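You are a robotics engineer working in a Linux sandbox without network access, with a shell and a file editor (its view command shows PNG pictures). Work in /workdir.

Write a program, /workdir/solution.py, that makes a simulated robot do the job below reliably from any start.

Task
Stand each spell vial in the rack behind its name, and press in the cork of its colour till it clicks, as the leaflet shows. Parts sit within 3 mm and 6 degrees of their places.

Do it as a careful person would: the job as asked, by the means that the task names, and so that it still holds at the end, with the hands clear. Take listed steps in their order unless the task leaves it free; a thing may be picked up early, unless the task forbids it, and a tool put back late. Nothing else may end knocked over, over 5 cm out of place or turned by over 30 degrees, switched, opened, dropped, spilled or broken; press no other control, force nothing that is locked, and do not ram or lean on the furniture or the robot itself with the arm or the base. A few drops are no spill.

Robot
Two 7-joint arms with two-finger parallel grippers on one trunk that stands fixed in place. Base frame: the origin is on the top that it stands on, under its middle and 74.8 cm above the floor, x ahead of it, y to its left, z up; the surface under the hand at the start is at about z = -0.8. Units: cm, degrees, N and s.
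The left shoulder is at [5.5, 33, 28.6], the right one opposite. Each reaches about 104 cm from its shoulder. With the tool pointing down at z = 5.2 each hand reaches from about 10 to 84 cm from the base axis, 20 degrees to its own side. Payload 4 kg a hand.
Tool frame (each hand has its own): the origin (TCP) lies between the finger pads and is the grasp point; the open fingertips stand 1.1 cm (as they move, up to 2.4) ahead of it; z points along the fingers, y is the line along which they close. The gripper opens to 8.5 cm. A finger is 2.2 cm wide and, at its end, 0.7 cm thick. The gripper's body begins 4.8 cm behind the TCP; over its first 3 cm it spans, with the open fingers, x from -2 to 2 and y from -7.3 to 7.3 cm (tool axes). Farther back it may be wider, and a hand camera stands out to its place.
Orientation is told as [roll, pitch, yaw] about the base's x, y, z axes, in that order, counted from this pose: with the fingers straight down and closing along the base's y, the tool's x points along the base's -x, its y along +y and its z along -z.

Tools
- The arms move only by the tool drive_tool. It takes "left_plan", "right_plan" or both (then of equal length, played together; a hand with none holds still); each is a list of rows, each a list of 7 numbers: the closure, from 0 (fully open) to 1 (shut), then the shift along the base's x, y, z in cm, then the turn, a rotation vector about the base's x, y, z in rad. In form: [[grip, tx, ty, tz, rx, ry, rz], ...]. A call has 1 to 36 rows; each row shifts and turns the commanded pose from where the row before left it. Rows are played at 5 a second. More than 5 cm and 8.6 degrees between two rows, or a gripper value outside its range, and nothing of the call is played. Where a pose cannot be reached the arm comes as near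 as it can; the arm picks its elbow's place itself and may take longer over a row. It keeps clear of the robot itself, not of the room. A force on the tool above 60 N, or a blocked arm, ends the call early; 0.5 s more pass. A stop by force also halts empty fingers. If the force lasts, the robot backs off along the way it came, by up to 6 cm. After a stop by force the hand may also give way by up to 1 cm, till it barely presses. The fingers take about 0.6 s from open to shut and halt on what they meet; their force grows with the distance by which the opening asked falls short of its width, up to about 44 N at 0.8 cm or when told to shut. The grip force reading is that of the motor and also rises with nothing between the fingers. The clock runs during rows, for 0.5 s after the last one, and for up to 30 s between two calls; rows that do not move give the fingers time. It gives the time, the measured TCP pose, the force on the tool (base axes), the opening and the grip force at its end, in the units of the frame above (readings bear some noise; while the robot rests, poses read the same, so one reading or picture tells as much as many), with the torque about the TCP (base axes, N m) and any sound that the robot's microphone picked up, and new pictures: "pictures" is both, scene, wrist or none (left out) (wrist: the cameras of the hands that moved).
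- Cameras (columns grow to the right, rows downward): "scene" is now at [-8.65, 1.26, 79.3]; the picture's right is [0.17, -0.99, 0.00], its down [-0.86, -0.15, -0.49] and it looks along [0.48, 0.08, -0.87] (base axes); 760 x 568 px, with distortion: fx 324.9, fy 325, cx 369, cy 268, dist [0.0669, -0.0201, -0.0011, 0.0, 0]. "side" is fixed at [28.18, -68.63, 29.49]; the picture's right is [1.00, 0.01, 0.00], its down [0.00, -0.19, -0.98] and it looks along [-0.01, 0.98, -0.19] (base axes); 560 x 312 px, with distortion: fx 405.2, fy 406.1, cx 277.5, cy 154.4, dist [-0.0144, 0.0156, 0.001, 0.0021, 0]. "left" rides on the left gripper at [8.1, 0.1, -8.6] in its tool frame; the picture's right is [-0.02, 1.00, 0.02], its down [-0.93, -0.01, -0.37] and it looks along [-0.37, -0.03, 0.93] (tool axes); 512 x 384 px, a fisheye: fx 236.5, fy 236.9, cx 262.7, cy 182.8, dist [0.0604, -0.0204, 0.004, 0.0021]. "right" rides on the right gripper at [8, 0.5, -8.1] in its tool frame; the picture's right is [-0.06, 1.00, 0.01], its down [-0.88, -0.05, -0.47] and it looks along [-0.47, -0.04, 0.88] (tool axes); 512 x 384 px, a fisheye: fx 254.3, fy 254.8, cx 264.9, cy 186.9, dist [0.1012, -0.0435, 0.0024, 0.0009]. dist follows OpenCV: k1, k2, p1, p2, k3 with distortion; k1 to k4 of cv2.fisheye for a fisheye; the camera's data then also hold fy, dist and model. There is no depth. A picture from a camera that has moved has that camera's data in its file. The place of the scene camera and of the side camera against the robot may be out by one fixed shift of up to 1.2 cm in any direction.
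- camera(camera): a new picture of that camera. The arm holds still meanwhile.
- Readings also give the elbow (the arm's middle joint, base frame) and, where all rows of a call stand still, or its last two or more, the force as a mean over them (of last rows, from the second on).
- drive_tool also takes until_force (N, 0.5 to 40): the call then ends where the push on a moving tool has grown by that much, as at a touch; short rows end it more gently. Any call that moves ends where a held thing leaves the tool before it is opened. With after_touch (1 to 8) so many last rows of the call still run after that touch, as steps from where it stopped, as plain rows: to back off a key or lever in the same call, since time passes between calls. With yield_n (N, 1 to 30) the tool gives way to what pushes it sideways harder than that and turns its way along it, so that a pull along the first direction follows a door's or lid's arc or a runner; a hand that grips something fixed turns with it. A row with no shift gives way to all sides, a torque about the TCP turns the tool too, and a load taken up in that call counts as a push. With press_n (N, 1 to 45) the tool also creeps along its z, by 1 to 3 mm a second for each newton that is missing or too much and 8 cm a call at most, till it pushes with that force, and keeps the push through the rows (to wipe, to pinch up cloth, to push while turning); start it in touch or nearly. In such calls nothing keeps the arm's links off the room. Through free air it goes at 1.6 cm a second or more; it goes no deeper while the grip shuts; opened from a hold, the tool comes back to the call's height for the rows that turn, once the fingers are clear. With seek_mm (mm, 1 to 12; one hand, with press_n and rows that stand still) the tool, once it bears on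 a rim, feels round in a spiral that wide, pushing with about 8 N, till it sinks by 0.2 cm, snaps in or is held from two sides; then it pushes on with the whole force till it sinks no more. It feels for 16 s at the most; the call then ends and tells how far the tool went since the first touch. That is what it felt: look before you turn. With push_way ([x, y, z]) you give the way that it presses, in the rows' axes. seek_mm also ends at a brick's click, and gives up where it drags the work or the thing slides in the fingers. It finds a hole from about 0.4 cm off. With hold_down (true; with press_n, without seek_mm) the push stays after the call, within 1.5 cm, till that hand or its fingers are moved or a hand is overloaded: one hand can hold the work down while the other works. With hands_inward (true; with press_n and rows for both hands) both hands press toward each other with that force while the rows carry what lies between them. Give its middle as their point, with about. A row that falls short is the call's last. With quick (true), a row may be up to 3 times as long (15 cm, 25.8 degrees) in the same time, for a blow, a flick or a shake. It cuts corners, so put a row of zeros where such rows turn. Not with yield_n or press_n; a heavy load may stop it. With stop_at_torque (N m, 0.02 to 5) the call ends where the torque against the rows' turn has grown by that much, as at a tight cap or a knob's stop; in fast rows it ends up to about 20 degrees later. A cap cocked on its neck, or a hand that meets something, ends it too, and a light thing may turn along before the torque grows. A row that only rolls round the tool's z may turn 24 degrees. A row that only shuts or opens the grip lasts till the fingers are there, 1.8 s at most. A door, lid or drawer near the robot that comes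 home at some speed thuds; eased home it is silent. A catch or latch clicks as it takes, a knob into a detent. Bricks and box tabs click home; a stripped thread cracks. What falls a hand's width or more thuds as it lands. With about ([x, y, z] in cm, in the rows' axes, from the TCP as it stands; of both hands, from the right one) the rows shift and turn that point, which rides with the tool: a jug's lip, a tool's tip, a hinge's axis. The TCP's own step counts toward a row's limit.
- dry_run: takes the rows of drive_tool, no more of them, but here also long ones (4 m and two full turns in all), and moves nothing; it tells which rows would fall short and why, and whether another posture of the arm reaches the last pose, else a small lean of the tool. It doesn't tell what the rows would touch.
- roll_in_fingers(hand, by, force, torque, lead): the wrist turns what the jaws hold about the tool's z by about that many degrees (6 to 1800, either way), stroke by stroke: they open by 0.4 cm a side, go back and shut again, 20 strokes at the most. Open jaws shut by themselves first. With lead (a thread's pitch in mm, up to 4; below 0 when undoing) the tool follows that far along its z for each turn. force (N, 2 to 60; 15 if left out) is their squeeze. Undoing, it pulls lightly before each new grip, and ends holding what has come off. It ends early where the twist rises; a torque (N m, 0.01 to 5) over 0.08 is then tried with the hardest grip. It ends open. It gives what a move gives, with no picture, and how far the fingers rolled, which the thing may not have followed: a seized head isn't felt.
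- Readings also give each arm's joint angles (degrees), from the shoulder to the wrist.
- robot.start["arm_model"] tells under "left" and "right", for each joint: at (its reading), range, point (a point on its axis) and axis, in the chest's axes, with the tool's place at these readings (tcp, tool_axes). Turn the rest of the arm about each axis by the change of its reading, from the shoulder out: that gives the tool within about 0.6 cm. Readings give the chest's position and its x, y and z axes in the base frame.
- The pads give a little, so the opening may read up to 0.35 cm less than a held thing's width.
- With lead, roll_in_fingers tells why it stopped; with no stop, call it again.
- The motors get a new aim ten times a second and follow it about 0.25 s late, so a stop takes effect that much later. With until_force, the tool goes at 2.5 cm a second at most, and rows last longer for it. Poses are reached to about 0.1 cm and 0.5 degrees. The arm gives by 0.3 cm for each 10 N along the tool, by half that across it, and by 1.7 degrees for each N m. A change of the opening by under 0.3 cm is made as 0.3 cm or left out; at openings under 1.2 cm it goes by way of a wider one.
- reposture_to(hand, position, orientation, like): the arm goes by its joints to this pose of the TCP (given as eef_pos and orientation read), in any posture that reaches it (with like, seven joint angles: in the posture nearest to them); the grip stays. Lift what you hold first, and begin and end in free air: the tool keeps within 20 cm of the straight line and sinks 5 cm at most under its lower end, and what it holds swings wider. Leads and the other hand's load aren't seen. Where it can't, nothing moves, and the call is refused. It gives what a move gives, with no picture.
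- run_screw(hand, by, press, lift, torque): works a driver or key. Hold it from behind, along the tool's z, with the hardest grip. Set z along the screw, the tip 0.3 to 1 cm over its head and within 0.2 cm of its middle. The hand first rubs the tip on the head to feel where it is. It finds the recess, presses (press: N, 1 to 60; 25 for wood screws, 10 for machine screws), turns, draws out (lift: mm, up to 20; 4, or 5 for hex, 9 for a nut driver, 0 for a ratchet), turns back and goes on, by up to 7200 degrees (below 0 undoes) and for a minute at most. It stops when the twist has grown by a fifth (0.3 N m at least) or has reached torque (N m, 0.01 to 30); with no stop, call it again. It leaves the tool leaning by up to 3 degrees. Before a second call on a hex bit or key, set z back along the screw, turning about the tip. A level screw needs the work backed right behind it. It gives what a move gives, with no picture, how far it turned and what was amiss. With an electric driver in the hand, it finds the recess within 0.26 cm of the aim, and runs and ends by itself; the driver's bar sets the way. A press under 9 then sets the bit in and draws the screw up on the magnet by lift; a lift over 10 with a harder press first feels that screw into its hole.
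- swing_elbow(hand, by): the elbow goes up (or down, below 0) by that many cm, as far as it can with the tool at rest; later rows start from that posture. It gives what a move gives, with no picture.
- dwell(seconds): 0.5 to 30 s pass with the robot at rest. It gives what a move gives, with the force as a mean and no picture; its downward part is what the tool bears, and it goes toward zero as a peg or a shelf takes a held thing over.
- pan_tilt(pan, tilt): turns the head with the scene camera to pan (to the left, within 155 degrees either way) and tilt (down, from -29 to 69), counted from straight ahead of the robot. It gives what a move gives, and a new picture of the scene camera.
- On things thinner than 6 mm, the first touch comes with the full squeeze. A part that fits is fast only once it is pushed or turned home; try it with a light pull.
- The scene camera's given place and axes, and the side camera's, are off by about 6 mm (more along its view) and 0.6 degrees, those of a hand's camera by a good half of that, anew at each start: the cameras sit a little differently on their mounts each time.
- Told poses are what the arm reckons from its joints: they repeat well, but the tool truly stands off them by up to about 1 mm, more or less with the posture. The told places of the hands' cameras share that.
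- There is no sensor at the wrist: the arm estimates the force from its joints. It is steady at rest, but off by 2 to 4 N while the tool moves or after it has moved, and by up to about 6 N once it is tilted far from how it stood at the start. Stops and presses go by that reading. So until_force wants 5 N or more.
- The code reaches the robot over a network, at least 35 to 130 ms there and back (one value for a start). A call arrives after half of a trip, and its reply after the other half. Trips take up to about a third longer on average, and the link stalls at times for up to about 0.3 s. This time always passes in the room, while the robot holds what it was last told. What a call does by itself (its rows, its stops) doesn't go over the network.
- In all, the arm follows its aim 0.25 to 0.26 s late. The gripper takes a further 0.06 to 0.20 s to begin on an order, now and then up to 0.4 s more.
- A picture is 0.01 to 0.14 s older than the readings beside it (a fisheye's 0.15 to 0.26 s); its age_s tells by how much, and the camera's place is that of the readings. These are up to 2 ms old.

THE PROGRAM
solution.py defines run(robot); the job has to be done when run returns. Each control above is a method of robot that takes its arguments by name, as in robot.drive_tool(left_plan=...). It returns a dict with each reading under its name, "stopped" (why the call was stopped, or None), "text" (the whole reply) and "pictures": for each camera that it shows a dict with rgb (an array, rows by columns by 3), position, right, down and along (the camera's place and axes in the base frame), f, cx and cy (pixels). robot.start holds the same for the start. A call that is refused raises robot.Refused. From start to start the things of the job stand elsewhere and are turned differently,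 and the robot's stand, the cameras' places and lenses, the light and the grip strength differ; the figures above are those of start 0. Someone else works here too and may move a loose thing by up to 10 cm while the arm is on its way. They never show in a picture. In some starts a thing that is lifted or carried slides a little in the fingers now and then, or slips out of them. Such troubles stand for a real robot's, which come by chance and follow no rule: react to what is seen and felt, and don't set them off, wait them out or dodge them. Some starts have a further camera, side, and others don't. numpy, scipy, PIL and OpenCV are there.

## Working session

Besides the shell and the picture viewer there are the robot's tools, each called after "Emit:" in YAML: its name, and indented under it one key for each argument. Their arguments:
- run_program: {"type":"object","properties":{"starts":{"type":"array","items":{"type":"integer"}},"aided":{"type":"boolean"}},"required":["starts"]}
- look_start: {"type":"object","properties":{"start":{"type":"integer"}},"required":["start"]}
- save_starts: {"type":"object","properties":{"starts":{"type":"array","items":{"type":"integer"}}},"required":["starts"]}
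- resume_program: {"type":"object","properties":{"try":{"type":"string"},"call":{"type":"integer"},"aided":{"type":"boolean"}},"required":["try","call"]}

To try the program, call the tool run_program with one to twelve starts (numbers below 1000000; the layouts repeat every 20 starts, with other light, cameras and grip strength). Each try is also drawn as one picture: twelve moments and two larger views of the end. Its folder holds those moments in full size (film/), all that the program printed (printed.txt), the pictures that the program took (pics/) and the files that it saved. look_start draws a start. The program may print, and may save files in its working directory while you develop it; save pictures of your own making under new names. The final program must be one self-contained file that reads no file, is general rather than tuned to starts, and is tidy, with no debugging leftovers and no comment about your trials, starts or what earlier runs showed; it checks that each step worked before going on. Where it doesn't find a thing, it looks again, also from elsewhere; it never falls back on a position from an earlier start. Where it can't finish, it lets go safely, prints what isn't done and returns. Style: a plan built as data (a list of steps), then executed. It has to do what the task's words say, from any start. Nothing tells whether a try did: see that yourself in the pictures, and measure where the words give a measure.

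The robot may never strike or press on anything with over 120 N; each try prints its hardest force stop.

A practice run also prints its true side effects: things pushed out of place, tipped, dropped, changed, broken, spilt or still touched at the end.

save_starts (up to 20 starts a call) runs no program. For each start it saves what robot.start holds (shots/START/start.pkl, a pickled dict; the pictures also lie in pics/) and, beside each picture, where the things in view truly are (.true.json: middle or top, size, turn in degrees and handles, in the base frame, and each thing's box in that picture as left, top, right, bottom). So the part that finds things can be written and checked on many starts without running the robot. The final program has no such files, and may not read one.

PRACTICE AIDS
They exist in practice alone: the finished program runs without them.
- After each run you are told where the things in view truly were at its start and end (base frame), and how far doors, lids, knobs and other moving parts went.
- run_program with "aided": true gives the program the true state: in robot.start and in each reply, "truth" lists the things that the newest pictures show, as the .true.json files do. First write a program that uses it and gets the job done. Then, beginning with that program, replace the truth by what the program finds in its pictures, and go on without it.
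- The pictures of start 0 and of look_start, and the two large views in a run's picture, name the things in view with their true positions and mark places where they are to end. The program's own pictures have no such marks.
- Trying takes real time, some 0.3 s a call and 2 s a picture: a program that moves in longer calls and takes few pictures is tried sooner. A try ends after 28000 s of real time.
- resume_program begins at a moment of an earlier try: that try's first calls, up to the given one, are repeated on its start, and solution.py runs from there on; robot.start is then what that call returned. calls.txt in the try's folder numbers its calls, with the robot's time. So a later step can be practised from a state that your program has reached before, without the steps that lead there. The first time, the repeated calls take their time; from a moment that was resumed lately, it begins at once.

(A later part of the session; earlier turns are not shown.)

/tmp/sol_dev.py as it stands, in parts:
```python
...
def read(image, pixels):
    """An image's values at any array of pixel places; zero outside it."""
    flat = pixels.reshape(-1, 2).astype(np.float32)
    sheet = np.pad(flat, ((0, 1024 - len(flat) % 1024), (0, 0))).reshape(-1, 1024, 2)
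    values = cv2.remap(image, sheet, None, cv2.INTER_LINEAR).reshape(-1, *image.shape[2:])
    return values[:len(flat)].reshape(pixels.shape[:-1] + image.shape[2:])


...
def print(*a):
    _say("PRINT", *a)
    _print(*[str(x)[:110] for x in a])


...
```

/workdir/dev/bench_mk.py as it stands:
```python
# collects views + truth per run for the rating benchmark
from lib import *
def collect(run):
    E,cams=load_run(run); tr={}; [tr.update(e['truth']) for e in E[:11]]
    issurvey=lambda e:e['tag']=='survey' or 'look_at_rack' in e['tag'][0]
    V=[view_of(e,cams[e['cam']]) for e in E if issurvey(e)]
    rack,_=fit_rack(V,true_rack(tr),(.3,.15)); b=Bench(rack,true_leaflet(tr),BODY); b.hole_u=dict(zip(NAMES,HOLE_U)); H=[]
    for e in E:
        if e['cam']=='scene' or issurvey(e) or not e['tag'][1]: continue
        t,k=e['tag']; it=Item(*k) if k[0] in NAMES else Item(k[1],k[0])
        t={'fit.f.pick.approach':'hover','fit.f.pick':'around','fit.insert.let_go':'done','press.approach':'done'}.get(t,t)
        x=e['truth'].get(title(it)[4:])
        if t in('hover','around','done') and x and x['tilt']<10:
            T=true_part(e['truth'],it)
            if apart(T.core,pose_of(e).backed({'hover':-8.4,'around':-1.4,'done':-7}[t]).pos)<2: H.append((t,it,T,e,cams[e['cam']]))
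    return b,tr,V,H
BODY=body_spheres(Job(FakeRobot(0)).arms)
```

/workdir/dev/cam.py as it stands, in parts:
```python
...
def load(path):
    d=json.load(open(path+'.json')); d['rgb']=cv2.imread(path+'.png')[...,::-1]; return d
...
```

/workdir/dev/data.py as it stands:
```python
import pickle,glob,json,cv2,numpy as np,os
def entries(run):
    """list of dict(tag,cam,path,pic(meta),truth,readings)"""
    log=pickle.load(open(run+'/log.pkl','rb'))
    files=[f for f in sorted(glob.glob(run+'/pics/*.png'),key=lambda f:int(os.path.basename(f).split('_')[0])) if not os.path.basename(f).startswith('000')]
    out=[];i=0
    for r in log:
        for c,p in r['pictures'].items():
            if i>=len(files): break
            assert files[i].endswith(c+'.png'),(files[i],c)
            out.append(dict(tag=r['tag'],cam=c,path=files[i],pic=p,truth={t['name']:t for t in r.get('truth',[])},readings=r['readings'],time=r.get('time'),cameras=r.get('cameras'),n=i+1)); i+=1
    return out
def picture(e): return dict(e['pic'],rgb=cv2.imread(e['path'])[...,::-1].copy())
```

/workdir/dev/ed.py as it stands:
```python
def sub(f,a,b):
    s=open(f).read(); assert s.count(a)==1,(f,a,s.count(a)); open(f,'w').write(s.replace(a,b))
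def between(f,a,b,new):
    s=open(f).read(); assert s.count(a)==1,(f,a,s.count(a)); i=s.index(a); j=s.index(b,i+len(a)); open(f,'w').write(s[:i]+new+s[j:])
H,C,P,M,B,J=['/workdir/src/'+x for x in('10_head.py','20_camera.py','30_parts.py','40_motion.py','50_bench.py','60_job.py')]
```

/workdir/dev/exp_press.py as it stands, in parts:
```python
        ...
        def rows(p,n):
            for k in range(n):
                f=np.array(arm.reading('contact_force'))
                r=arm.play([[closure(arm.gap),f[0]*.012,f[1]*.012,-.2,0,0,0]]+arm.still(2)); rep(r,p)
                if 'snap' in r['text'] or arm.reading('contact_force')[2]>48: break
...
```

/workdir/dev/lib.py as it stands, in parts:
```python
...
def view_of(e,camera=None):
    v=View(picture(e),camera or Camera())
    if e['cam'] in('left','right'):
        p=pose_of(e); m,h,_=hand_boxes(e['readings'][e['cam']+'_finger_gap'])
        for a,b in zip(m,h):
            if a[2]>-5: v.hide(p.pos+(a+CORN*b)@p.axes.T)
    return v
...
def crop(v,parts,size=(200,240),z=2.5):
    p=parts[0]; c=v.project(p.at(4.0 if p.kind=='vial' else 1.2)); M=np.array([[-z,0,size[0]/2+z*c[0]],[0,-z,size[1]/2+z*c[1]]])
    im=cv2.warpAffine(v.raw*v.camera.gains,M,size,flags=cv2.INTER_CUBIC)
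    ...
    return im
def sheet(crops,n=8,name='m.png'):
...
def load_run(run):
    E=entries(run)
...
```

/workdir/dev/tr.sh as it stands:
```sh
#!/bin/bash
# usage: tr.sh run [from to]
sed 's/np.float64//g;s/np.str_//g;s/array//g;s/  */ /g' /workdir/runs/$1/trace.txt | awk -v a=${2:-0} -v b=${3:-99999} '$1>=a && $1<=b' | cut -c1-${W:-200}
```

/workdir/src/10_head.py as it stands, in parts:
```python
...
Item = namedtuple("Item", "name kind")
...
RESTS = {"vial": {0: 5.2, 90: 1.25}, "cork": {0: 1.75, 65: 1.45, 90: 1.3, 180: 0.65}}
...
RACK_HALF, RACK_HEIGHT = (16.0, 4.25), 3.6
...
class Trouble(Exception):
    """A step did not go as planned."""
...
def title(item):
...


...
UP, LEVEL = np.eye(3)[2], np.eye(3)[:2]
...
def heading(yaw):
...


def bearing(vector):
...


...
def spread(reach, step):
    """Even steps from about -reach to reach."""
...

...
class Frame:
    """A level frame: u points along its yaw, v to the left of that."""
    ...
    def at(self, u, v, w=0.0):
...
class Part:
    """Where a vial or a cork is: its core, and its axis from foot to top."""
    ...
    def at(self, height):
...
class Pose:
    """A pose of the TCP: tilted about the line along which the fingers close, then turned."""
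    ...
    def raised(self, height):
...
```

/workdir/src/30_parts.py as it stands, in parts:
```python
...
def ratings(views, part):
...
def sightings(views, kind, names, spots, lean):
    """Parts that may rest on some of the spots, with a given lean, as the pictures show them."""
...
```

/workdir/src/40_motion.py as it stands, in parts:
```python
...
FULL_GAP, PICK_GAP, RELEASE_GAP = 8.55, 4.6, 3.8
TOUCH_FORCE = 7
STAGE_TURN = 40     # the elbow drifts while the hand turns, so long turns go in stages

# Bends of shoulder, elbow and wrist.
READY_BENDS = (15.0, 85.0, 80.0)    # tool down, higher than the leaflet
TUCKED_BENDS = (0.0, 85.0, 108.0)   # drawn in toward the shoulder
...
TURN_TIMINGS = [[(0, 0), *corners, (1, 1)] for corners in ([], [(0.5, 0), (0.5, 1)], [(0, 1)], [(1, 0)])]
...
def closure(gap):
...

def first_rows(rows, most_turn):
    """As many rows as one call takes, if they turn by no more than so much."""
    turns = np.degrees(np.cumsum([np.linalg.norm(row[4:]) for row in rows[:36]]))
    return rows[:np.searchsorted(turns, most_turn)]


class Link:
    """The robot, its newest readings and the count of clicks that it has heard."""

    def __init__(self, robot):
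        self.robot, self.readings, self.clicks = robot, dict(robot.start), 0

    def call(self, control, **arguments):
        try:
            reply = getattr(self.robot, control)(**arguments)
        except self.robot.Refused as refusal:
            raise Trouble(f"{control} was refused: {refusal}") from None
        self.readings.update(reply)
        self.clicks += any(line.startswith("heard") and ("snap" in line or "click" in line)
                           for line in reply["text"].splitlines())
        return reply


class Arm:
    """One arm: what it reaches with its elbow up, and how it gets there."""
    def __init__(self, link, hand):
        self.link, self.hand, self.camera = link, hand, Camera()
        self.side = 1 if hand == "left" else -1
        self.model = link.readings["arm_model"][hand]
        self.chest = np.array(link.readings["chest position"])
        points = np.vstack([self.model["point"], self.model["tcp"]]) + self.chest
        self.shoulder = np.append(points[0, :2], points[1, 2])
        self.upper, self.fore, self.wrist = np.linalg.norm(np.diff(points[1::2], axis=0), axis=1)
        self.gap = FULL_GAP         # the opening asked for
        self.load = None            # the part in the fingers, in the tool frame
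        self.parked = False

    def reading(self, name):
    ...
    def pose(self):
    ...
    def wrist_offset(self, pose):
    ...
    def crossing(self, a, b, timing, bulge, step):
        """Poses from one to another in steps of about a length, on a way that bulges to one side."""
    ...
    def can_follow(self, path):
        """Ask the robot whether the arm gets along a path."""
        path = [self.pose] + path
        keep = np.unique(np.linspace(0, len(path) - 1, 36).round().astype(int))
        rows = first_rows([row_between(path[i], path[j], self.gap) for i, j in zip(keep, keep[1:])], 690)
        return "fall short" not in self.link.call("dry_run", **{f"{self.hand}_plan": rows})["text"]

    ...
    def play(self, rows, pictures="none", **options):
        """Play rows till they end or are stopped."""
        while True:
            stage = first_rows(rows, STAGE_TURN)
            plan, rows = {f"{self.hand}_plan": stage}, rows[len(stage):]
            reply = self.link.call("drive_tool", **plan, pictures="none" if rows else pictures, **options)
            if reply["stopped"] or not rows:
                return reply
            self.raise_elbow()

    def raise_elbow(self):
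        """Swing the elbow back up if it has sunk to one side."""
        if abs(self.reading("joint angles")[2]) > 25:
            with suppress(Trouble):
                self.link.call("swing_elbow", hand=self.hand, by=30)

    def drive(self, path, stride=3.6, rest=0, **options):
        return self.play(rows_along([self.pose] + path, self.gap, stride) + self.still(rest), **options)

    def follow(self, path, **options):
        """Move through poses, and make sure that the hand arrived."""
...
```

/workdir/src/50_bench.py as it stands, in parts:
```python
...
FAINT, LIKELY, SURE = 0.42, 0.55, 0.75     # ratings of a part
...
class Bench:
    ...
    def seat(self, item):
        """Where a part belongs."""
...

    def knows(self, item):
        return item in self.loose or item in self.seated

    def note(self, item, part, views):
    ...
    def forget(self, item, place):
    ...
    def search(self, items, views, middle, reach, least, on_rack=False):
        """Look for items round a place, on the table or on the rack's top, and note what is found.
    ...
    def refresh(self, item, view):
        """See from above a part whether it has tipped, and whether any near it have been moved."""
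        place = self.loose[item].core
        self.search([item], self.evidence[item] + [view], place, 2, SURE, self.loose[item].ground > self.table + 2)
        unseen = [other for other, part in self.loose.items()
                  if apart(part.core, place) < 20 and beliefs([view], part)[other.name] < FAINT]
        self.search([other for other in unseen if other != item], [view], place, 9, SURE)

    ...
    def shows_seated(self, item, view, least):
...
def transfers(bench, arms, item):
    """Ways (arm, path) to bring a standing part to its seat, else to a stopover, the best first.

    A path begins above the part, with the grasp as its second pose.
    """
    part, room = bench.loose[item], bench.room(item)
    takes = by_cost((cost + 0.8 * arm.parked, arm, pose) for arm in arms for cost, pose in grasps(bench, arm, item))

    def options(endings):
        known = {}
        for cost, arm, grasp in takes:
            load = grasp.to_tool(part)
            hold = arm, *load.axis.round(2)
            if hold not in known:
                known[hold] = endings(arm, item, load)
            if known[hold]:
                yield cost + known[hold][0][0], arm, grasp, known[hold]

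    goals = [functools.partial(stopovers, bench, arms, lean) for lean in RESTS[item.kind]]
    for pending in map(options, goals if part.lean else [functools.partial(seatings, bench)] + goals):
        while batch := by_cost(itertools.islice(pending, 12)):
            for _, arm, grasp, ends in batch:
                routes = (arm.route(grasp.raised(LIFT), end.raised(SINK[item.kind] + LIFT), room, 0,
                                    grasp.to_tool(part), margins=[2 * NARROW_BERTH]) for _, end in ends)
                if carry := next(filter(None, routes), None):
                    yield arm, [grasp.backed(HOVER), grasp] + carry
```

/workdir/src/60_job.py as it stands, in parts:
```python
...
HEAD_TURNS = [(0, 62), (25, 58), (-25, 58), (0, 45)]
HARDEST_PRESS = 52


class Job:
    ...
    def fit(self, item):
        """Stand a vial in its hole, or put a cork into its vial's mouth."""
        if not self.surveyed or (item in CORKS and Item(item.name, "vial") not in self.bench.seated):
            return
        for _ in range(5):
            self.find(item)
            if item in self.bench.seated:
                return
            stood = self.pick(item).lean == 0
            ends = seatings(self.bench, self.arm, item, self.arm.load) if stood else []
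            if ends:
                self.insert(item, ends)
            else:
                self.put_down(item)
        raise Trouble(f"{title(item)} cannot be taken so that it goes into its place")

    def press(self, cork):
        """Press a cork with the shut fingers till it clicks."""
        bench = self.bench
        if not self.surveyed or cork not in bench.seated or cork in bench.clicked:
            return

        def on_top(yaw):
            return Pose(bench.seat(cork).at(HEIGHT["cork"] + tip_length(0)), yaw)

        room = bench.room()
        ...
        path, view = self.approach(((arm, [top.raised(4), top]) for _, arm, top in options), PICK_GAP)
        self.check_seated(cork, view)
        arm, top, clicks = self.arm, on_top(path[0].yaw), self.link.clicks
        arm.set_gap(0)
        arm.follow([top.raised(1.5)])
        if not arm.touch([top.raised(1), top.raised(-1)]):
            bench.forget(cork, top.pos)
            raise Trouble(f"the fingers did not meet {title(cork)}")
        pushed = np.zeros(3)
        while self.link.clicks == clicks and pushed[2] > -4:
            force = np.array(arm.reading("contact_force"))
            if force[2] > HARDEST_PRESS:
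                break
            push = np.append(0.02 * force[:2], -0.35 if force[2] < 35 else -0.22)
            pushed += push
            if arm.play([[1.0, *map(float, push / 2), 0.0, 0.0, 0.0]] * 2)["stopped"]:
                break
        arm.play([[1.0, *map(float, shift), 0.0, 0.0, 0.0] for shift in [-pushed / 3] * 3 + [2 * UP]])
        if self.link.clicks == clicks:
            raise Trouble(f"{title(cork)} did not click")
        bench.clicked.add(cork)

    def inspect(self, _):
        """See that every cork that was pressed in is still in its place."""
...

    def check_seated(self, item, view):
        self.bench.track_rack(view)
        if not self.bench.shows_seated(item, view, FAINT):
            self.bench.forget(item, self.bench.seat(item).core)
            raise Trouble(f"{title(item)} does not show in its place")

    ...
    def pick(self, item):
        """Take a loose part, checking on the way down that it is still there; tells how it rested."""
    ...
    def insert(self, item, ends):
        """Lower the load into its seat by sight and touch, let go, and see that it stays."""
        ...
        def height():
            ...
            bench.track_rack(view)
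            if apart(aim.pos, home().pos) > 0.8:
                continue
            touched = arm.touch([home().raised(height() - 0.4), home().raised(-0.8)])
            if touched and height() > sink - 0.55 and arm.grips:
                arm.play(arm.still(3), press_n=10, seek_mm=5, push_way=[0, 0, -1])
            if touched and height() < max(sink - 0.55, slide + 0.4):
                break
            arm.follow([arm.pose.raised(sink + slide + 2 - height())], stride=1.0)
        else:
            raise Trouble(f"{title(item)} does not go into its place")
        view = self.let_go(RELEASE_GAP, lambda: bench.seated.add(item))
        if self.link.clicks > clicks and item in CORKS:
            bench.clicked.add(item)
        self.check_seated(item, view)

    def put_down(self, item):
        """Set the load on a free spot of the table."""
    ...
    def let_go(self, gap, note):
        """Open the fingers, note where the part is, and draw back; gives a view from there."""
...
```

```bash
cd /workdir/dev && grep -n "leant\|at its end" ../runs/01[56]*/trace.txt | cut -c1-330; r=$(grep -l "leant" ../runs/01[56]*/trace.txt); grep -B6 -A6 leant $r | sed 's/np.float64//g;s/array//g;s/  */ /g' | cut -c1-170
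```

```text
../runs/016_start84/trace.txt:41: 231.1     drive_tool fit.f ['left hand out of reach, approached as far as the arm can: row 9 (row 9: joint 4 at its end (1 is at the shoulder); short by 1.0 cm and 0.0 degrees)']
../runs/016_start97/trace.txt:150: 808.3     drive_tool fit.find.look_at.approach ['the left upper arm leant on something, up to 25 N']
../runs/016_start97/trace.txt:151: 809.9     swing_elbow fit.find.look_at.approach ['left hand out of reach, approached as far as the arm can: row 1', 'the left upper arm leant on something, up to 18 N']
../runs/016_start99/trace.txt:282:1520.9     dry_run fit.find.look_at.approach ['right hand would fall short: row 27, 28, 29, 30, 31, 32, 33, 34, 35 (row 27: joint 6, 7 at its end (1 is at the shoulder); short by 0.2 cm and 15.0 degrees; another posture of the arm reaches the last pose)']
../runs/016_start99/trace.txt:283:1520.9     dry_run fit.find.look_at.approach ['right hand would fall short: row 31, 32, 33 (row 31: joint 6, 7 at its end (1 is at the shoulder); short by 0.4 cm and 5.0 degrees; another posture of the arm reaches the last pose)']
../runs/016_start99/trace.txt:284:1520.9     dry_run fit.find.look_at.approach ['right hand would fall short: row 29, 30, 31, 32, 33, 34, 35 (row 29: joint 6, 7 at its end (1 is at the shoulder); short by 0.2 cm and 4.0 degrees; another posture of the arm reaches the last pose)']
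../runs/016_start99/trace.txt:301:1582.3     dry_run fit.find.look_at.approach ['right hand would fall short: row 22, 23, 24, 25, 26, 27, 28, 29, 30, 31, 32, 33, 34, 35 (row 22: joint 6, 7 at its end (1 is at the shoulder); short by 0.2 cm and 12.0 degrees; another posture of the arm reaches the last pose)']
../runs/016_start99/trace.txt:303:1589.6     dry_run fit.find.look_at.approach ['right hand would fall short: row 27, 28, 29, 30, 31, 32, 33, 34, 35 (row 27: joint 6, 7 at its end (1 is at the shoulder); short by 0.2 cm and 15.0 degrees; another posture of the arm reaches the last pose)']
../runs/016_start99/trace.txt:304:1589.6     dry_run fit.find.look_at.approach ['right hand would fall short: row 32, 33, 34 (row 32: joint 6, 7 at its end (1 is at the shoulder); short by 0.4 cm and 6.0 degrees; another posture of the arm reaches the last pose)']
../runs/016_start99/trace.txt:305:1589.6     dry_run fit.find.look_at.approach ['right hand would fall short: row 29, 30, 31, 32, 33, 34, 35 (row 29: joint 6, 7 at its end (1 is at the shoulder); short by 0.2 cm and 4.0 degrees; another posture of the arm reaches the last pose)']
../runs/016_start99/trace.txt:314:1617.5     dry_run fit.f.pick.approach ['right hand would fall short: row 8, 9, 10, 11, 12, 13, 14, 15, 16, 17, 18, 19, 20, 21, 22, 23, 24, 25, 26 (row 8: joint 6, 7 at its end (1 is at the shoulder); short by 0.5 cm and 3.0 degrees; another posture of the arm reaches the last pose)']
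../runs/016_start99/trace.txt:316:1618.5     dry_run fit.f.pick.approach ['right hand would fall short: row 8, 9, 10, 11, 12, 13, 14, 15, 16, 17, 18, 19, 20, 21, 22, 23, 24, 25 (row 8: joint 6, 7 at its end (1 is at the shoulder); short by 0.6 cm and 3.0 degrees; another posture of the arm reaches the last pose)']
../runs/016_start99/trace.txt:318:1619.5     dry_run fit.f.pick.approach ['right hand would fall short: row 13, 14, 15, 16, 17, 18, 19, 20, 21, 22, 23, 24 (row 13: joint 6, 7 at its end (1 is at the shoulder); short by 1.1 cm and 0.0 degrees; another posture of the arm reaches the last pose)']
../runs/016_start99/trace.txt:320:1620.5     dry_run fit.f.pick.approach ['right hand would fall short: row 14, 15, 16, 17, 18, 19, 20, 21, 22, 23 (row 14: joint 6, 7 at its end (1 is at the shoulder); short by 0.9 cm and 0.0 degrees; another posture of the arm reaches the last pose)']
../runs/016_start99/trace.txt:322:1621.5     dry_run fit.f.pick.approach ['right hand would fall short: row 8, 9, 10, 11, 12, 13, 14, 15, 16, 17, 18, 19, 20, 21, 22, 23, 24, 25, 26 (row 8: joint 6, 7 at its end (1 is at the shoulder); short by 1.2 cm and 7.0 degrees; another posture of the arm reaches the last pose)']
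../runs/016_start99/trace.txt:324:1622.4     dry_run fit.f.pick.approach ['right hand would fall short: row 9, 10, 11, 12, 13, 14, 15, 16, 17, 18, 19, 20, 21, 22, 23, 24, 25, 26 (row 9: joint 6, 7 at its end (1 is at the shoulder); short by 0.8 cm and 8.0 degrees; another posture of the arm reaches the last pose)']
../runs/016_start99/trace.txt:326:1623.4     dry_run fit.f.pick.approach ['right hand would fall short: row 8, 9, 10, 11, 12, 13, 14, 15, 16, 17, 18, 19, 20, 21, 22, 23, 24, 25 (row 8: joint 6, 7 at its end (1 is at the shoulder); short by 1.5 cm and 7.0 degrees; another posture of the arm reaches the last pose)']
../runs/016_start99/trace.txt:328:1624.4     dry_run fit.f.pick.approach ['right hand would fall short: row 10, 11, 12, 13, 14, 15, 16, 17, 18, 19, 20, 21, 22, 23, 24, 25 (row 10: joint 6, 7 at its end (1 is at the shoulder); short by 3.6 cm and 1.0 degrees; another posture of the arm reaches the last pose)']
../runs/016_start99/trace.txt:330:1625.4     dry_run fit.f.pick.approach ['right hand would fall short: row 8, 9, 10, 12, 13, 14, 15, 16, 17, 18, 19, 20, 21, 22, 23, 24 (row 8: joint 6, 7 at its end (1 is at the shoulder); short by 1.8 cm and 0.0 degrees; another posture of the arm reaches the last pose)']
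../runs/016_start99/trace.txt:332:1626.4     dry_run fit.f.pick.approach ['right hand would fall short: row 13, 14, 15, 16, 17, 18, 19, 20, 21, 22, 23, 24 (row 13: joint 6, 7 at its end (1 is at the shoulder); short by 0.7 cm and 0.0 degrees; another posture of the arm reaches the last pose)']
../runs/016_start99/trace.txt:334:1627.3     dry_run fit.f.pick.approach ['right hand would fall short: row 7, 8, 9, 10, 11, 12, 13, 14, 15, 16, 17, 18, 19, 20, 21, 22, 23, 24, 25, 26, 27, 28, 29, 30, 31, 32, 33, 34, 35 (row 7: joint 6, 7 at its end (1 is at the shoulder); short by 0.5 cm and 6.0 degrees; another posture of the 
../runs/016_start99/trace.txt:336:1628.3     dry_run fit.f.pick.approach ['right hand would fall short: row 15, 16, 17, 18, 19, 20, 21, 22, 23 (row 15: joint 6, 7 at its end (1 is at the shoulder); short by 2.2 cm and 0.0 degrees; another posture of the arm reaches the last pose)']
../runs/016_start99/trace.txt:338:1629.4     dry_run fit.f.pick.approach ['right hand would fall short: row 7, 8, 9, 10, 11, 12, 13, 14, 15, 16, 17, 18, 19, 20, 21, 22, 23, 24, 25, 26 (row 7: joint 6, 7 at its end (1 is at the shoulder); short by 0.5 cm and 2.0 degrees; another posture of the arm reaches the last pose)']
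 775.5 picked marigold vial left [ 22.3 -13.4 5.1] -1 -35 gap 2.49 q [ 89. 46. -4. 104. 57. 47. 43.]
 785.0 swing_elbow fit.put_down.carry.approach ['left hand out of reach, approached as far as the arm can: row 1']
 788.6 swing_elbow fit.put_down.carry.approach ['left hand out of reach, approached as far as the arm can: row 1']
 792.2 load 88 slide 0.00 err [-0.04 -0.02 0.11] tilt 1 gap 2.49
 797.1 touch True above end 0.93 [-0.5, 3.2, 1.7]
 806.7 swing_elbow fit.find.look_at.approach ['left hand out of reach, approached as far as the arm can: row 1']
 808.3 drive_tool fit.find.look_at.approach ['the left upper arm leant on something, up to 25 N']
 809.9 swing_elbow fit.find.look_at.approach ['left hand out of reach, approached as far as the arm can: row 1', 'the left upper arm leant on something, up to 18 N']
 814.2 swing_elbow fit.find.look_at.approach.use ['left hand out of reach, approached as far as the arm can: row 1']
 821.8 search marigold vial 1.5s (([26.4, 4.7, 4.3]), 0, 0, (1.21), 'err [-0. -0.02 0.02] tilt 0')
 827.0 confirm 93 marigold vial 1.11 err [0.03 0.03 0.02] tilt 0
 832.6 confirm 94 marigold vial 0.95 err [0.01 0.02 0.02] tilt 0
 835.2 picked marigold vial left [26.4 4.7 8.8] 32 0 gap 2.49 q [ 68. 26. 18. 123. -14. 33. 109.]
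 838.5 load 95 slide 0.00 err [-0. 0.01 -0.01] tilt 1 gap 2.49
```

```bash
cd /workdir && grep -n " 79[5-9]\.\| 80[0-9]\.\| 81[0-5]\." runs/016_start97/calls.txt | cut -c1-150 | head -20; cd dev; python - <<'EOF'
from lib import *
E,cams=load_run('../runs/016_start97')
for e in E:
    if 790<e['time']<822: r=e['readings']; print(e['n'],e['time'],e['path'][-14:],r['left_eef_pos'],r['left_orientation'],r['left_joint angles'],r['left_elbow'],r['right_elbow'],r['right_eef_pos'])
EOF
```

```text
339:339 797.1 s drive_tool
340:340 798.3 s drive_tool
341:341 799.8 s drive_tool
342:342 800.0 s dry_run
343:343 803.5 s drive_tool
344:344 805.9 s drive_tool
345:345 806.7 s swing_elbow
346:346 808.3 s drive_tool
347:347 809.9 s swing_elbow
348:348 812.5 s drive_tool
349:349 814.2 s swing_elbow
350:350 814.2 s dry_run
88 792.2 s/385_left.png [25.0, 3.98, 10.8] [-0.4, 55.2, -150.3] [105.2, 46.9, 16.4, 112.7, 38.7, 61.3, -151.7] [-1.61, 3.13, 57.19] [6.09, -33.59, 70.7] [31.01, -11.84, 84.95]
89 799.8 s/388_left.png [19.97, 1.07, 9.16] [-0.5, 55.2, -150.3] [101.6, 50.3, 2.5, 105.2, 39.8, 71.5, -158.9] [0.01, 1.2, 55.4] [6.09, -33.59, 70.7] [31.02, -11.83, 84.95]
90 812.5 s/396_left.png [27.48, 12.7, 11.55] [0.3, 0.0, 80.0] [87.1, 24.3, 57.8, 131.0, -32.7, 40.5, 94.3] [7.7, 15.31, 66.69] [6.11, -33.6, 70.71] [31.02, -11.84, 84.95]
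91 819.1 s/401_left.png [22.54, -7.21, 11.54] [0.0, -0.3, 0.4] [75.0, 30.5, 10.4, 105.2, -7.1, 44.9, 118.7] [12.1, 12.4, 64.8] [6.07, -33.59, 70.68] [31.01, -11.84, 84.95]
92 821.8 s/403_left.png [15.39, 5.25, 11.59] [0.1, 0.2, -0.1] [79.0, 16.7, 9.9, 130.3, -5.5, 33.5, 115.2] [8.9, 21.11, 68.8] [6.07, -33.59, 70.68] [31.02, -11.83, 84.95]
```

```bash
cd /workdir && cat > solution.py <<'EOF'
def run(robot):
    def show(r):
        print({k: r[k] for k in ("left_eef_pos", "left_orientation", "left_joint angles", "left_elbow")})
    show(robot.start)
    robot.pan_tilt(pan=70, tilt=30)
EOF
```

```text
(no output)
```

Emit:
resume_program:
  try: "016_start97"
  call: 346

```text
start 97: the program ran to its end; ended at 810 s after 1 calls; force stops 0; side effects: none; picture: runs/017_start97/film.png
truly, at the start (base frame, cm): salt vial middle [19.2, 27.4, 2.8], turned -97.0 degrees; ash vial middle [38.8, -26.2, 2.8], turned -110.0 degrees; sage vial middle [28.7, 24.9, 2.8], turned 128.0 degrees; rose vial middle [25.6, -23.7, 2.8], turned -52.0 degrees; lavender vial middle [48.6, 25.5, 2.8], turned -88.0 degrees; marigold vial middle [34.5, -16.7, 2.8], turned -150.0 degrees; black cork middle [20.6, -1.7, 0.3], turned -111.0 degrees; white cork middle [19.3, 8.7, 0.3], turned -106.0 degrees; green cork middle [24.9, -4.3, 0.3], turned -43.0 degrees; red cork middle [28.0, 16.5, 0.3], turned 125.0 degrees; purple cork middle [45.8, 15.2, 0.3], turned -102.0 degrees; yellow cork middle [46.2, 3.0, 0.3], turned -114.0 degrees; leaflet middle [60.0, -2.1, 12.3], turned -99.0 degrees; vial rack middle [36.2, 4.1, 0.9], turned -94.0 degrees; votive candle middle [41.0, -45.6, 0.8], turned -70.0 degrees
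truly, at the end (base frame, cm): salt vial middle [38.7, 16.4, 3.8], turned 152.0 degrees; ash vial middle [38.3, 11.5, 3.8], turned -146.0 degrees; sage vial middle [38.0, 6.5, 3.8], turned -82.0 degrees; rose vial middle [37.6, 1.5, 3.8], turned 9.0 degrees; lavender vial middle [37.2, -3.5, 3.8], turned -52.0 degrees; marigold vial middle [26.4, 4.7, 2.8], turned -20.0 degrees; black cork middle [20.6, -1.7, 0.3], turned -111.0 degrees; white cork middle [19.3, 8.7, 0.3], turned -106.0 degrees; green cork middle [24.9, -4.3, 0.3], turned -43.0 degrees; red cork middle [27.9, 16.2, 0.3], turned 132.0 degrees; purple cork middle [45.8, 15.2, 0.3], turned -102.0 degrees; yellow cork middle [46.2, 3.0, 0.3], turned -114.0 degrees; vial rack middle [36.2, 4.1, 0.9], turned -94.0 degrees; leaflet middle [60.0, -2.1, 12.3], turned -99.0 degrees
{'left_eef_pos': [27.56, 12.66, 25.53], 'left_orientation': [-0.4, 9.0, 101.6], 'left_joint angles': [128.0, -23.0, 69.6, 122.0, 22.0, 59.2, 9.9], 'left_elbow': [16.51, 44.89, 67.63]}
```

```bash
cd /workdir/dev && python - <<'EOF'
from ed import *
between(M,'STAGE_TURN = 40','\n# Bends of','')
between(M,'def first_rows(','class Link:','''def first_rows(rows, most_turn=np.inf, most_sweep=np.inf):
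    """As many rows as one call takes, within a turn (rad) and a way that the wrist may sweep."""
    shifts, turns = np.linalg.norm(np.array(rows[:36])[:, 1:].reshape(-1, 2, 3), axis=2).cumsum(0).T
    return rows[:max(1, np.count_nonzero((turns < most_turn) & (shifts + 25 * turns < most_sweep)))]


''')
sub(M,"for i, j in zip(keep, keep[1:])], 690)","for i, j in zip(keep, keep[1:])], 12)")
between(M,'''        """Play rows till they end or are stopped."""''','''            plan, rows =''','''        """Play rows till they end or are stopped.

        The elbow drifts on the way, so they go in stages: the nearer it is to a wall, the shorter.
        """
        while True:
            outward = (self.reading("elbow") - self.shoulder) @ heading(75 * self.side)
            stage = first_rows(rows, most_sweep=np.clip(10 - outward, 9, 35))
''')
sub(M,'''        if abs(self.reading("joint angles")[2]) > 25:
''','''        outer_side = heading(bearing(self.wrist_offset(self.pose)) + 90 * self.side)
        if not -12 < (self.reading("elbow") - self.shoulder) @ outer_side < 5:
''')
EOF
cd .. && cat src/[1-6]*.py > solution.py && cat >> solution.py <<'EOF'

import pickle
MODEL = pickle.loads(@@)
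def run(robot):
    robot.start["arm_model"] = MODEL
    link = Link(robot); arm = Arm(link, "left"); arm.gap = PICK_GAP; call = link.call; log = []
    def logged(c, **a):
        r = call(c, **a); e = arm.reading("elbow") - arm.shoulder
        log.append("%s%.0f/%.0f%s" % (c[0], e @ heading(75), e @ heading(bearing(arm.wrist_offset(arm.pose)) + 90), "!" * ("leant" in r["text"])))
        return r
    link.call = logged
    a = arm.pose.raised(25.5 - arm.pose.pos[2]); a.yaw = 209.7; b = Pose(np.array([27.5, 12.7, 25.5]), 80)
    path = list(arm.crossing(a, b, TURN_TIMINGS[3], 0, 3.4))
    for p in (path, path[::-1], list(arm.crossing(a, b, TURN_TIMINGS[0], 0, 3.4)), list(arm.crossing(b, replace(b, yaw=-20), TURN_TIMINGS[0], 0, 3.4)), list(arm.crossing(replace(b, yaw=-20), replace(b, yaw=280), TURN_TIMINGS[0], 0, 3.4))):
        arm.drive(p); print(*log); log.clear()
EOF
python - <<'EOF'
import pickle
s=open('/workdir/solution.py').read(); m=pickle.load(open('/workdir/shots/17/start.pkl','rb'))['arm_model']
open('/workdir/solution.py','w').write(s.replace('@@',repr(pickle.dumps(m))))
EOF
python -c "import solution"
```

```text
(no output)
```

Emit:
resume_program:
  try: "016_start97"
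  call: 341

```text
start 97: the program ran to its end; ended at 864 s after 59 calls; force stops 0; side effects: none; picture: runs/018_start97/film.png
truly, at the start (base frame, cm): salt vial middle [19.2, 27.4, 2.8], turned -97.0 degrees; ash vial middle [38.8, -26.2, 2.8], turned -110.0 degrees; sage vial middle [28.7, 24.9, 2.8], turned 128.0 degrees; rose vial middle [25.6, -23.7, 2.8], turned -52.0 degrees; lavender vial middle [48.6, 25.5, 2.8], turned -88.0 degrees; marigold vial middle [34.5, -16.7, 2.8], turned -150.0 degrees; black cork middle [20.6, -1.7, 0.3], turned -111.0 degrees; white cork middle [19.3, 8.7, 0.3], turned -106.0 degrees; green cork middle [24.9, -4.3, 0.3], turned -43.0 degrees; red cork middle [28.0, 16.5, 0.3], turned 125.0 degrees; purple cork middle [45.8, 15.2, 0.3], turned -102.0 degrees; yellow cork middle [46.2, 3.0, 0.3], turned -114.0 degrees; leaflet middle [60.0, -2.1, 12.3], turned -99.0 degrees; vial rack middle [36.2, 4.1, 0.9], turned -94.0 degrees; votive candle middle [41.0, -45.6, 0.8], turned -70.0 degrees
truly, at the end (base frame, cm): salt vial middle [38.7, 16.4, 3.8], turned 152.0 degrees; ash vial middle [38.3, 11.5, 3.8], turned -146.0 degrees; sage vial middle [38.0, 6.5, 3.8], turned -82.0 degrees; rose vial middle [37.6, 1.5, 3.8], turned 9.0 degrees; lavender vial middle [37.2, -3.5, 3.8], turned -52.0 degrees; marigold vial middle [26.4, 4.7, 2.8], turned -20.0 degrees; black cork middle [20.6, -1.7, 0.3], turned -111.0 degrees; white cork middle [19.3, 8.7, 0.3], turned -106.0 degrees; green cork middle [24.9, -4.3, 0.3], turned -43.0 degrees; red cork middle [27.9, 16.2, 0.3], turned 132.0 degrees; purple cork middle [45.8, 15.2, 0.3], turned -102.0 degrees; yellow cork middle [46.2, 3.0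, 0.3], turned -114.0 degrees; vial rack middle [36.2, 4.1, 0.9], turned -94.0 degrees; leaflet middle [60.0, -2.1, 12.3], turned -99.0 degrees
d-10/0 d3/1 d2/1 d2/1 d3/2 d4/3 d5/5 d7/7 s4/3 d4/3 d4/4 d4/4 d2/2 d-1/-1
d4/3 d4/3 d4/3 d4/3 d3/3 d3/2 d3/2 d2/1 d2/1 d2/1 d2/0 d1/0 d-6/1 d-19/2 d-22/2
d2/0 d2/0 d2/1 d2/1 d2/1 d3/2 d3/2 d3/2 d2/2 d0/0 d-1/-0
d-1/-0 d-1/-0 d-1/-0 d-1/-0 d-1/-0
d-1/-0 d-1/-0 d-1/-0 d-1/0 d-1/0 d-1/0 d-1/0 d-1/0 d-1/0 d-1/0 d-1/-0 d-1/-0 d-1/-0 d-1/0
```

```bash
cd /workdir && ls runs/008_start1 runs/004_start0; grep -h -i -B7 -m1 "snap" runs/004_start0/printed.txt runs/007_start0/printed.txt runs/008_start1/*.txt | cut -c1-170 | head -24
```

```text
runs/004_start0:
calls.txt
film
film.png
pics
printed.txt
solution.py

runs/008_start1:
calls.txt
film
film.png
log.pkl
pics
printed.txt
solution.py
     left 0.41 [ 0.01 -0.06] [-0.2, -0.3, -6.6] [0.3, 0.4, 3.0] 2.59 
     left 0.38 [ 0.03 -0.04] [-0.2, -0.3, -6.6] [-0.6, -0.6, 5.5] 2.59 
{'name': 'black cork', 'centre': [39.8, 21.8, 7.9], 'size': [2.6, 2.6, 2.4], 'yaw': -99.0, 'tilt': 0, 'foot_top_z': [6.7, 9.1]} {'name': 'salt vial', 'centre': [39.8, 21.
    290.7 drive_tool ('lift', ('cork', 'salt')) ["stopped in row 6 (right hand): the force on the tool changed by as much as was asked; the commanded pose now lies on the
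     left 0.15 [-0.03  0.03] [0.2, 0.0, -7.0] [-0.4, -1.3, 0.8] 0.0 
     left 0.11 [0.11 0.21] [0.9, -0.2, -7.0] [-2.5, -5.2, 19.1] 0.0 
     left 0.09 [0.14 0.31] [1.0, -0.3, -7.1] [-2.9, -6.5, 25.7] 0.0 
    295.4 drive_tool ('lift', ('cork', 'salt')) ['heard: snap']
```

```bash
cd /workdir/dev && python - <<'EOF'
from ed import *
sub(J,'HARDEST_PRESS = 52\n','''FIRM_PRESS, GENTLE_PRESS = 52, 12   # on a cork that sits straight, and on one that does not
COCKED = 0.6                        # how much too high such a one stands
''')
between(J,'        pushed = np.zeros(3)\n','        bench.clicked.add(cork)\n\n    def inspect','''        pushed, proud = np.zeros(3), 0.0
        while self.link.clicks == clicks and pushed[2] > -4:
            force, proud = np.array(arm.reading("contact_force")), arm.pose.pos[2] - top.pos[2]
            if force[2] > (GENTLE_PRESS if proud > COCKED else FIRM_PRESS):
                break
            push = np.append(0.02 * force[:2], -0.35 if force[2] < 35 else -0.22)
            pushed += push
            if arm.nudge([push / 2] * 2)["stopped"]:
                break
        arm.nudge([-pushed / 3] * 3 + [2 * UP])
        if self.link.clicks == clicks:
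            if proud > COCKED:
                bench.forget(cork, top.pos)
                bench.note(cork, Part("cork", bench.seat(cork).core + proud / 2 * UP), [view])
            raise Trouble(f"{title(cork)} did not click")
''')
sub(J,'"""Press a cork with the shut fingers till it clicks."""','"""Press a cork with the shut fingers till it clicks; one that sits cocked has to be fitted anew."""')
sub(M,'''    def drive(self, path''','''    def nudge(self, shifts):
        return self.play([[closure(self.gap), *map(float, shift), 0.0, 0.0, 0.0] for shift in shifts])

    def drive(self, path''')
sub(J,'''            stood = self.pick(item).lean == 0
''','''            part = self.pick(item)
            stood = part.lean == 0 and self.bench.on_table(part)
''')
sub(B,'''    def knows(self, item):
''','''    def on_table(self, part):
        return part.ground < self.table + RACK_HEIGHT / 2

    def knows(self, item):
''')
sub(B,'''        place = self.loose[item].core
        self.search([item], self.evidence[item] + [view], place, 2, SURE, self.loose[item].ground > self.table + 2)
''','''        place, on_rack = self.loose[item].core, not self.on_table(self.loose[item])
        self.search([item], self.evidence[item] + [view], place, 2, SURE, on_rack)
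''')
sub(B,'''    for pending in map(options, goals if part.lean else [functools.partial(seatings, bench)] + goals):
''','''    if part.lean == 0 and bench.on_table(part):
        goals.insert(0, functools.partial(seatings, bench))
    for pending in map(options, goals):
''')
sub(J,'''            arm.follow([arm.pose.raised(sink + slide + 2 - height())], stride=1.0)
''','''            arm.drive([arm.pose.raised(sink + slide + 2 - height())], stride=1.0)
''')
sub(J,'''        view = self.let_go(RELEASE_GAP, lambda: bench.seated.add(item))
''','''        felt_right = abs(height() - slide) < 0.5
        view = self.let_go(RELEASE_GAP, lambda: bench.seated.add(item))
''')
sub(J,'''        self.check_seated(item, view)

    def put_down''','''        self.check_seated(item, view, FAINT if felt_right else SURE)

    def put_down''')
sub(J,'def check_seated(self, item, view):','def check_seated(self, item, view, least=FAINT):')
sub(J,'if not self.bench.shows_seated(item, view, FAINT):','if not self.bench.shows_seated(item, view, least):')
EOF
W=150 ./tr.sh 016_start99 | grep -v "fold\|None\|swing\|dry_run" | grep -A46 "FAULT drop.*salt" | cut -c1-130 | head -50
```

```text
 454.0 FAULT drop Item(name='salt', kind='cork') [34.5 13.8 13.5]
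 454.0 PRINT fit: forced drop
 497.9 search salt cork 6.9s (([33.4, 17.7, 4.6]), 65, -122, (0.77), 'err [-0.87 9.71 -0.08] tilt 90')
 533.3 confirm 61 salt cork 0.57 err [-0.62 9.33 -0.08] tilt 90
 533.3 PRINT fit: there is no room for the fingers at the black cork
 540.2 confirm 62 salt cork 0.62 err [-0.65 9.37 -0.08] tilt 90
 546.9 confirm 63 salt cork 0.58 err [-0.97 9.31 -0.08] tilt 90
 548.3 PRINT fit: the fingers missed the black cork
 560.0 search salt cork 4.2s (([33.2, 19.4, 4.9]), 0, 0, (0.78), 'err [-1.26 10.98 -0.1 ] tilt 90')
 571.6 confirm 67 salt cork 0.56 err [-1.54 10.94 -0.1 ] tilt 90
 578.4 confirm 68 salt cork 0.69 err [-1.61 11.42 -0.1 ] tilt 90
 580.0 PRINT fit: the fingers missed the black cork
 603.8 search salt cork 4.1s (([34.5, 7.8, 4.4]), 90, -98, (0.95), 'err [ 0.04 -0.05 0. ] tilt 90')
 645.6 confirm 72 salt cork 0.97 err [ 0. -0.02 0. ] tilt 90
 652.9 confirm 73 salt cork 0.94 err [ 0.01 -0.01 0. ] tilt 90
 655.8 picked salt cork left [34.6 8.4 9.2] 84 25 gap 2.59 q [ 22. 27. 0. 129. -56. 29. 127.]
 661.0 load 74 slide 0.00 err [-0.09 -0.07 -0.04] tilt 65 gap 2.59
 665.1 touch True above end 0.81 [0.4, -0.8, 2.9]
 678.1 search salt cork 4.4s (([20.7, -6.2, 1.3]), 0, 0, (1.05), 'err [-0.5 -0.18 0. ] tilt 65')
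 686.3 confirm 79 salt cork 1.01 err [-0.5 -0.17 0. ] tilt 65
 691.8 confirm 80 salt cork 1.00 err [-0.52 -0.16 0. ] tilt 65
 694.5 picked salt cork left [20.7 -6.2 5.8] 8 0 gap 2.72 q [ 71. 35. 2. 111. -2. 34. 105.]
 699.0 load 81 slide 0.00 err [-0.22 -0.42 -0.01] tilt 66 gap 2.72
 701.5 load 82 slide 0.00 err [-0.23 -0.48 -0.02] tilt 65 gap 2.72
 703.6 touch True above end 1.82 [-2.8, -0.2, -0.8]
 720.8 drive_tool fit.insert ['the left tool went since the first touch: [0.46, -0.42, -0.23]']
 724.1 load 83 slide 0.00 err [-0.15 -0.22 -0.22] tilt 76 gap 2.56
 726.2 touch True above end 1.51 [-2.0, -0.3, 3.1]
 743.4 drive_tool fit.insert ['the left tool went since the first touch: [-0.53, 0.25, 0.02]']
 746.5 load 84 slide 0.00 err [-0.16 -0.17 -0.23] tilt 77 gap 2.56
 748.9 touch True above end 1.52 [-0.5, 1.7, 1.6]
 766.0 drive_tool fit.insert ['the left tool went since the first touch: [-0.53, 0.22, 0.02]']
 767.2 PRINT fit: the black cork does not go into its place
 773.3 load 85 slide 0.00 err [-0.25 -0.03 -0.21] tilt 77 gap 2.56
 777.5 touch True above end 0.60 [-2.2, -1.2, 2.2]
 789.9 search salt cork 4.4s (([23.3, -1. , 0.8]), 90, -179, (0.88), 'err [-0.04 0.04 0. ] tilt 90')
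 799.0 confirm 90 salt cork 0.92 err [-0.06 0.03 0. ] tilt 90
 804.8 confirm 91 salt cork 0.72 err [-0.08 0.02 0. ] tilt 90
 807.4 picked salt cork left [23.3 -1. 5.4] 0 0 gap 2.56 q [ 58. 33. -7. 118. 8. 29. 110.]
 810.8 load 92 slide 0.00 err [-0.07 -0.04 0.03] tilt 65 gap 2.56
 815.2 touch True above end 0.80 [0.3, -0.8, 0.8]
 829.1 search salt cork 4.1s (([24. , -0.5, 1.3]), 0, 0, (1.07), 'err [-0.42 -0.23 0. ] tilt 65')
 836.9 confirm 97 salt cork 1.03 err [-0.41 -0.16 0. ] tilt 65
 843.2 confirm 98 salt cork 0.90 err [-0.42 -0.18 0. ] tilt 65
 845.8 picked salt cork left [24. -0.5 5.9] 32 0 gap 2.59 q [ 56. 33. -8. 118. 8. 30. 78.]
 849.3 load 99 slide 0.00 err [-0.59 -0.13 0.01] tilt 66 gap 2.59
 851.8 load 100 slide 0.00 err [-0.51 -0.08 -0.04] tilt 65 gap 2.59
```

```bash
cd /workdir/dev && cat > b6.py <<'EOF'
# corks: best score for each lean, from the three find views (and with the hover view)
import lib
from bench_mk import *
if os.environ.get('PATCH'): exec(os.environ['PATCH'],lib.__dict__)
crops=[]; OUT=[]
for run in sum((sorted(glob.glob('../runs/'+a)) for a in sys.argv[1:]),[]):
    E,cams=load_run(run); table=[e for e in E if 'vial rack' in e['truth']][0]['truth']['vial rack']['foot_top_z'][0]
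    for k,e in enumerate(E[:-3]):
        if not (e['tag'][1] and e['tag'][1][1]=='cork' and all('find' in x['tag'][0] for x in E[k:k+3]) and 'find' not in E[k-1]['tag'][0] and 'pick' in E[k+3]['tag'][0]): continue
        it=Item(*e['tag'][1]); tr={}; [tr.update(x['truth']) for x in E[k:k+3]]; t=tr.get(title(it)[4:])
        if not t or t['centre'][2]>table+2.5: continue
        V=[view_of(x,cams[x['cam']]) for x in E[k:k+4]]; spots=Frame(np.r_[t['centre'][:2],table],0).at(*np.meshgrid(spread(1.5,.45),spread(1.5,.45))).reshape(-1,3)
        S={l:max([(ratings(V[:3],p)[it.name],p) for p in sightings(V[:3],'cork',[it.name],spots,l)]+[(0,None)],key=lambda x:x[0]) for l in RESTS['cork']}
        true=min(RESTS['cork'],key=lambda l:abs(l-t['tilt'])); ratio=S[0][0]/max(S[l][0] for l in (65,90,180))
        OUT.append((true,ratio,run[-2:],e['n'],it.name[:4],*['%3d'%(100*s) for s,_ in S.values()]))
        if true and ratio>.9: crops+=[crop(v,[S[true][1],S[0][1]],(130,130),3) for v in V]
for o in sorted(OUT): print(o[0],'%.2f'%o[1],*o[2:],end=' | ')
if crops: sheet(crops,8)
EOF
python b6.py '01[2356]*'
```

```text
0 1.00 84 140 rose 101 101  93  57 | 0 1.04 33 148 rose  82  54  65  79 | 0 1.07 97 164 rose 102  96  86  60 | 0 1.08 97 211 lave 103  96  84  33 | 0 1.08 99 214 salt 106  98  85  47 | 0 1.09 82 137 lave 100  92  66  27 | 0 1.10 62 68 lave  74  67  59  35 | 0 1.11 84 116 salt  83  75  73  49 | 0 1.13 67 50 ash 111  98  85  45 | 0 1.13 82 225 mari  96  85  81  75 | 0 1.13 82 236 mari  95  84  78  75 | 0 1.14 91 116 rose 103  91  77  47 | 0 1.15 33 132 sage  81  71  60  36 | 0 1.15 84 128 ash  95  82  69  29 | 0 1.15 97 126 salt 112  97  85  40 | 0 1.16 82 203 mari  97  84  80  76 | 0 1.16 82 214 mari  98  84  73  76 | 0 1.17 82 83 salt  95  81  67  36 | 0 1.17 82 192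 mari  97  83  80  74 | 0 1.18 91 150 lave 107  91  78   0 | 0 1.20 33 110 salt 105  87  67  36 | 0 1.24 33 206 lave 103  83  66  39 | 0 1.25 33 253 mari 103  82  72  74 | 0 1.27 72 52 ash 106  83  58  26 | 0 1.29 99 163 lave 104  80  62   0 | 0 1.32 78 62 rose  84  64  56  33 | 0 1.39 99 133 rose 106  77  71  52 | 0 1.39 33 106 ash  98  70  57  36 | 65 0.61 33 198 lave  62 101  94  33 | 65 0.68 33 103 salt  70 103  92  40 | 65 0.72 82 76 salt  72 100  86  41 | 65 0.73 97 119 salt  75 102  93  44 | 65 0.75 84 109 salt  75 100  89  44 | 65 0.76 99 156 lave  69  92  89  34 | 65 0.90 97 198 lave  99 110  99  36 | 65 0.91 97 203 lave  99 109  98  37 | 65 0.93 97 188 lave 101 108  97  34 | 65 0.94 97 193 lave 102 108  97  34 | 65 0.98 99 94 salt 106 108 101  54 | 65 0.99 99 76 salt 105 106 101  51 | 90 0.51 99 203 salt  46  66  91  61 | 90 0.51 33 191 lave  47  90  94  37 | 90 0.52 97 157 rose  52  99 101  81 | 90 0.53 99 207 salt  50  68  96  63 | 90 0.56 33 141 rose  47  81  84  56 | 90 0.60 99 126 rose  61  88 101  71 | 90 0.62 33 125 sage  56  88  90  38 | 90 0.62 97 112 salt  62  78 100  59 | 90 0.62 99 121 rose  61  86  98  67 | 90 0.64 91 143 lave  63  92  99  46 | 90 0.66 91 109 rose  64  88  97  61 | 90 0.67 33 241 mari  63  84  94  84 | 90 0.73 82 69 salt  63  81  86  41 | 90 0.75 33 246 mari  68  85  90  86 | 90 0.76 99 87 salt  67  72  88  59 | 90 0.82 33 99 ash  72  78  87  55 | 90 0.86 82 130 lave  80  77  93  53 | 90 0.97 82 101 rose  91  91  94  67 | 180 0.00 33 184 lave   0  32  35  92 | 180 0.33 33 118 sage  29  41  53  91 | 180 0.33 91 136 lave  32  33  46  96 | 180 0.38 91 102 rose  40  43  51 106 | 180 0.41 33 134 rose  38  51  55  93 | 180 0.47 99 114 rose  45  47  44  97 | 180 0.57 33 92 ash  59  63  71 103 | 180 0.59 97 150 rose  53  62  62  91 | 180 0.71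 33 234 mari  62  62  64  87 | 180 0.76 33 86 salt  71  89  93  93 | 
```

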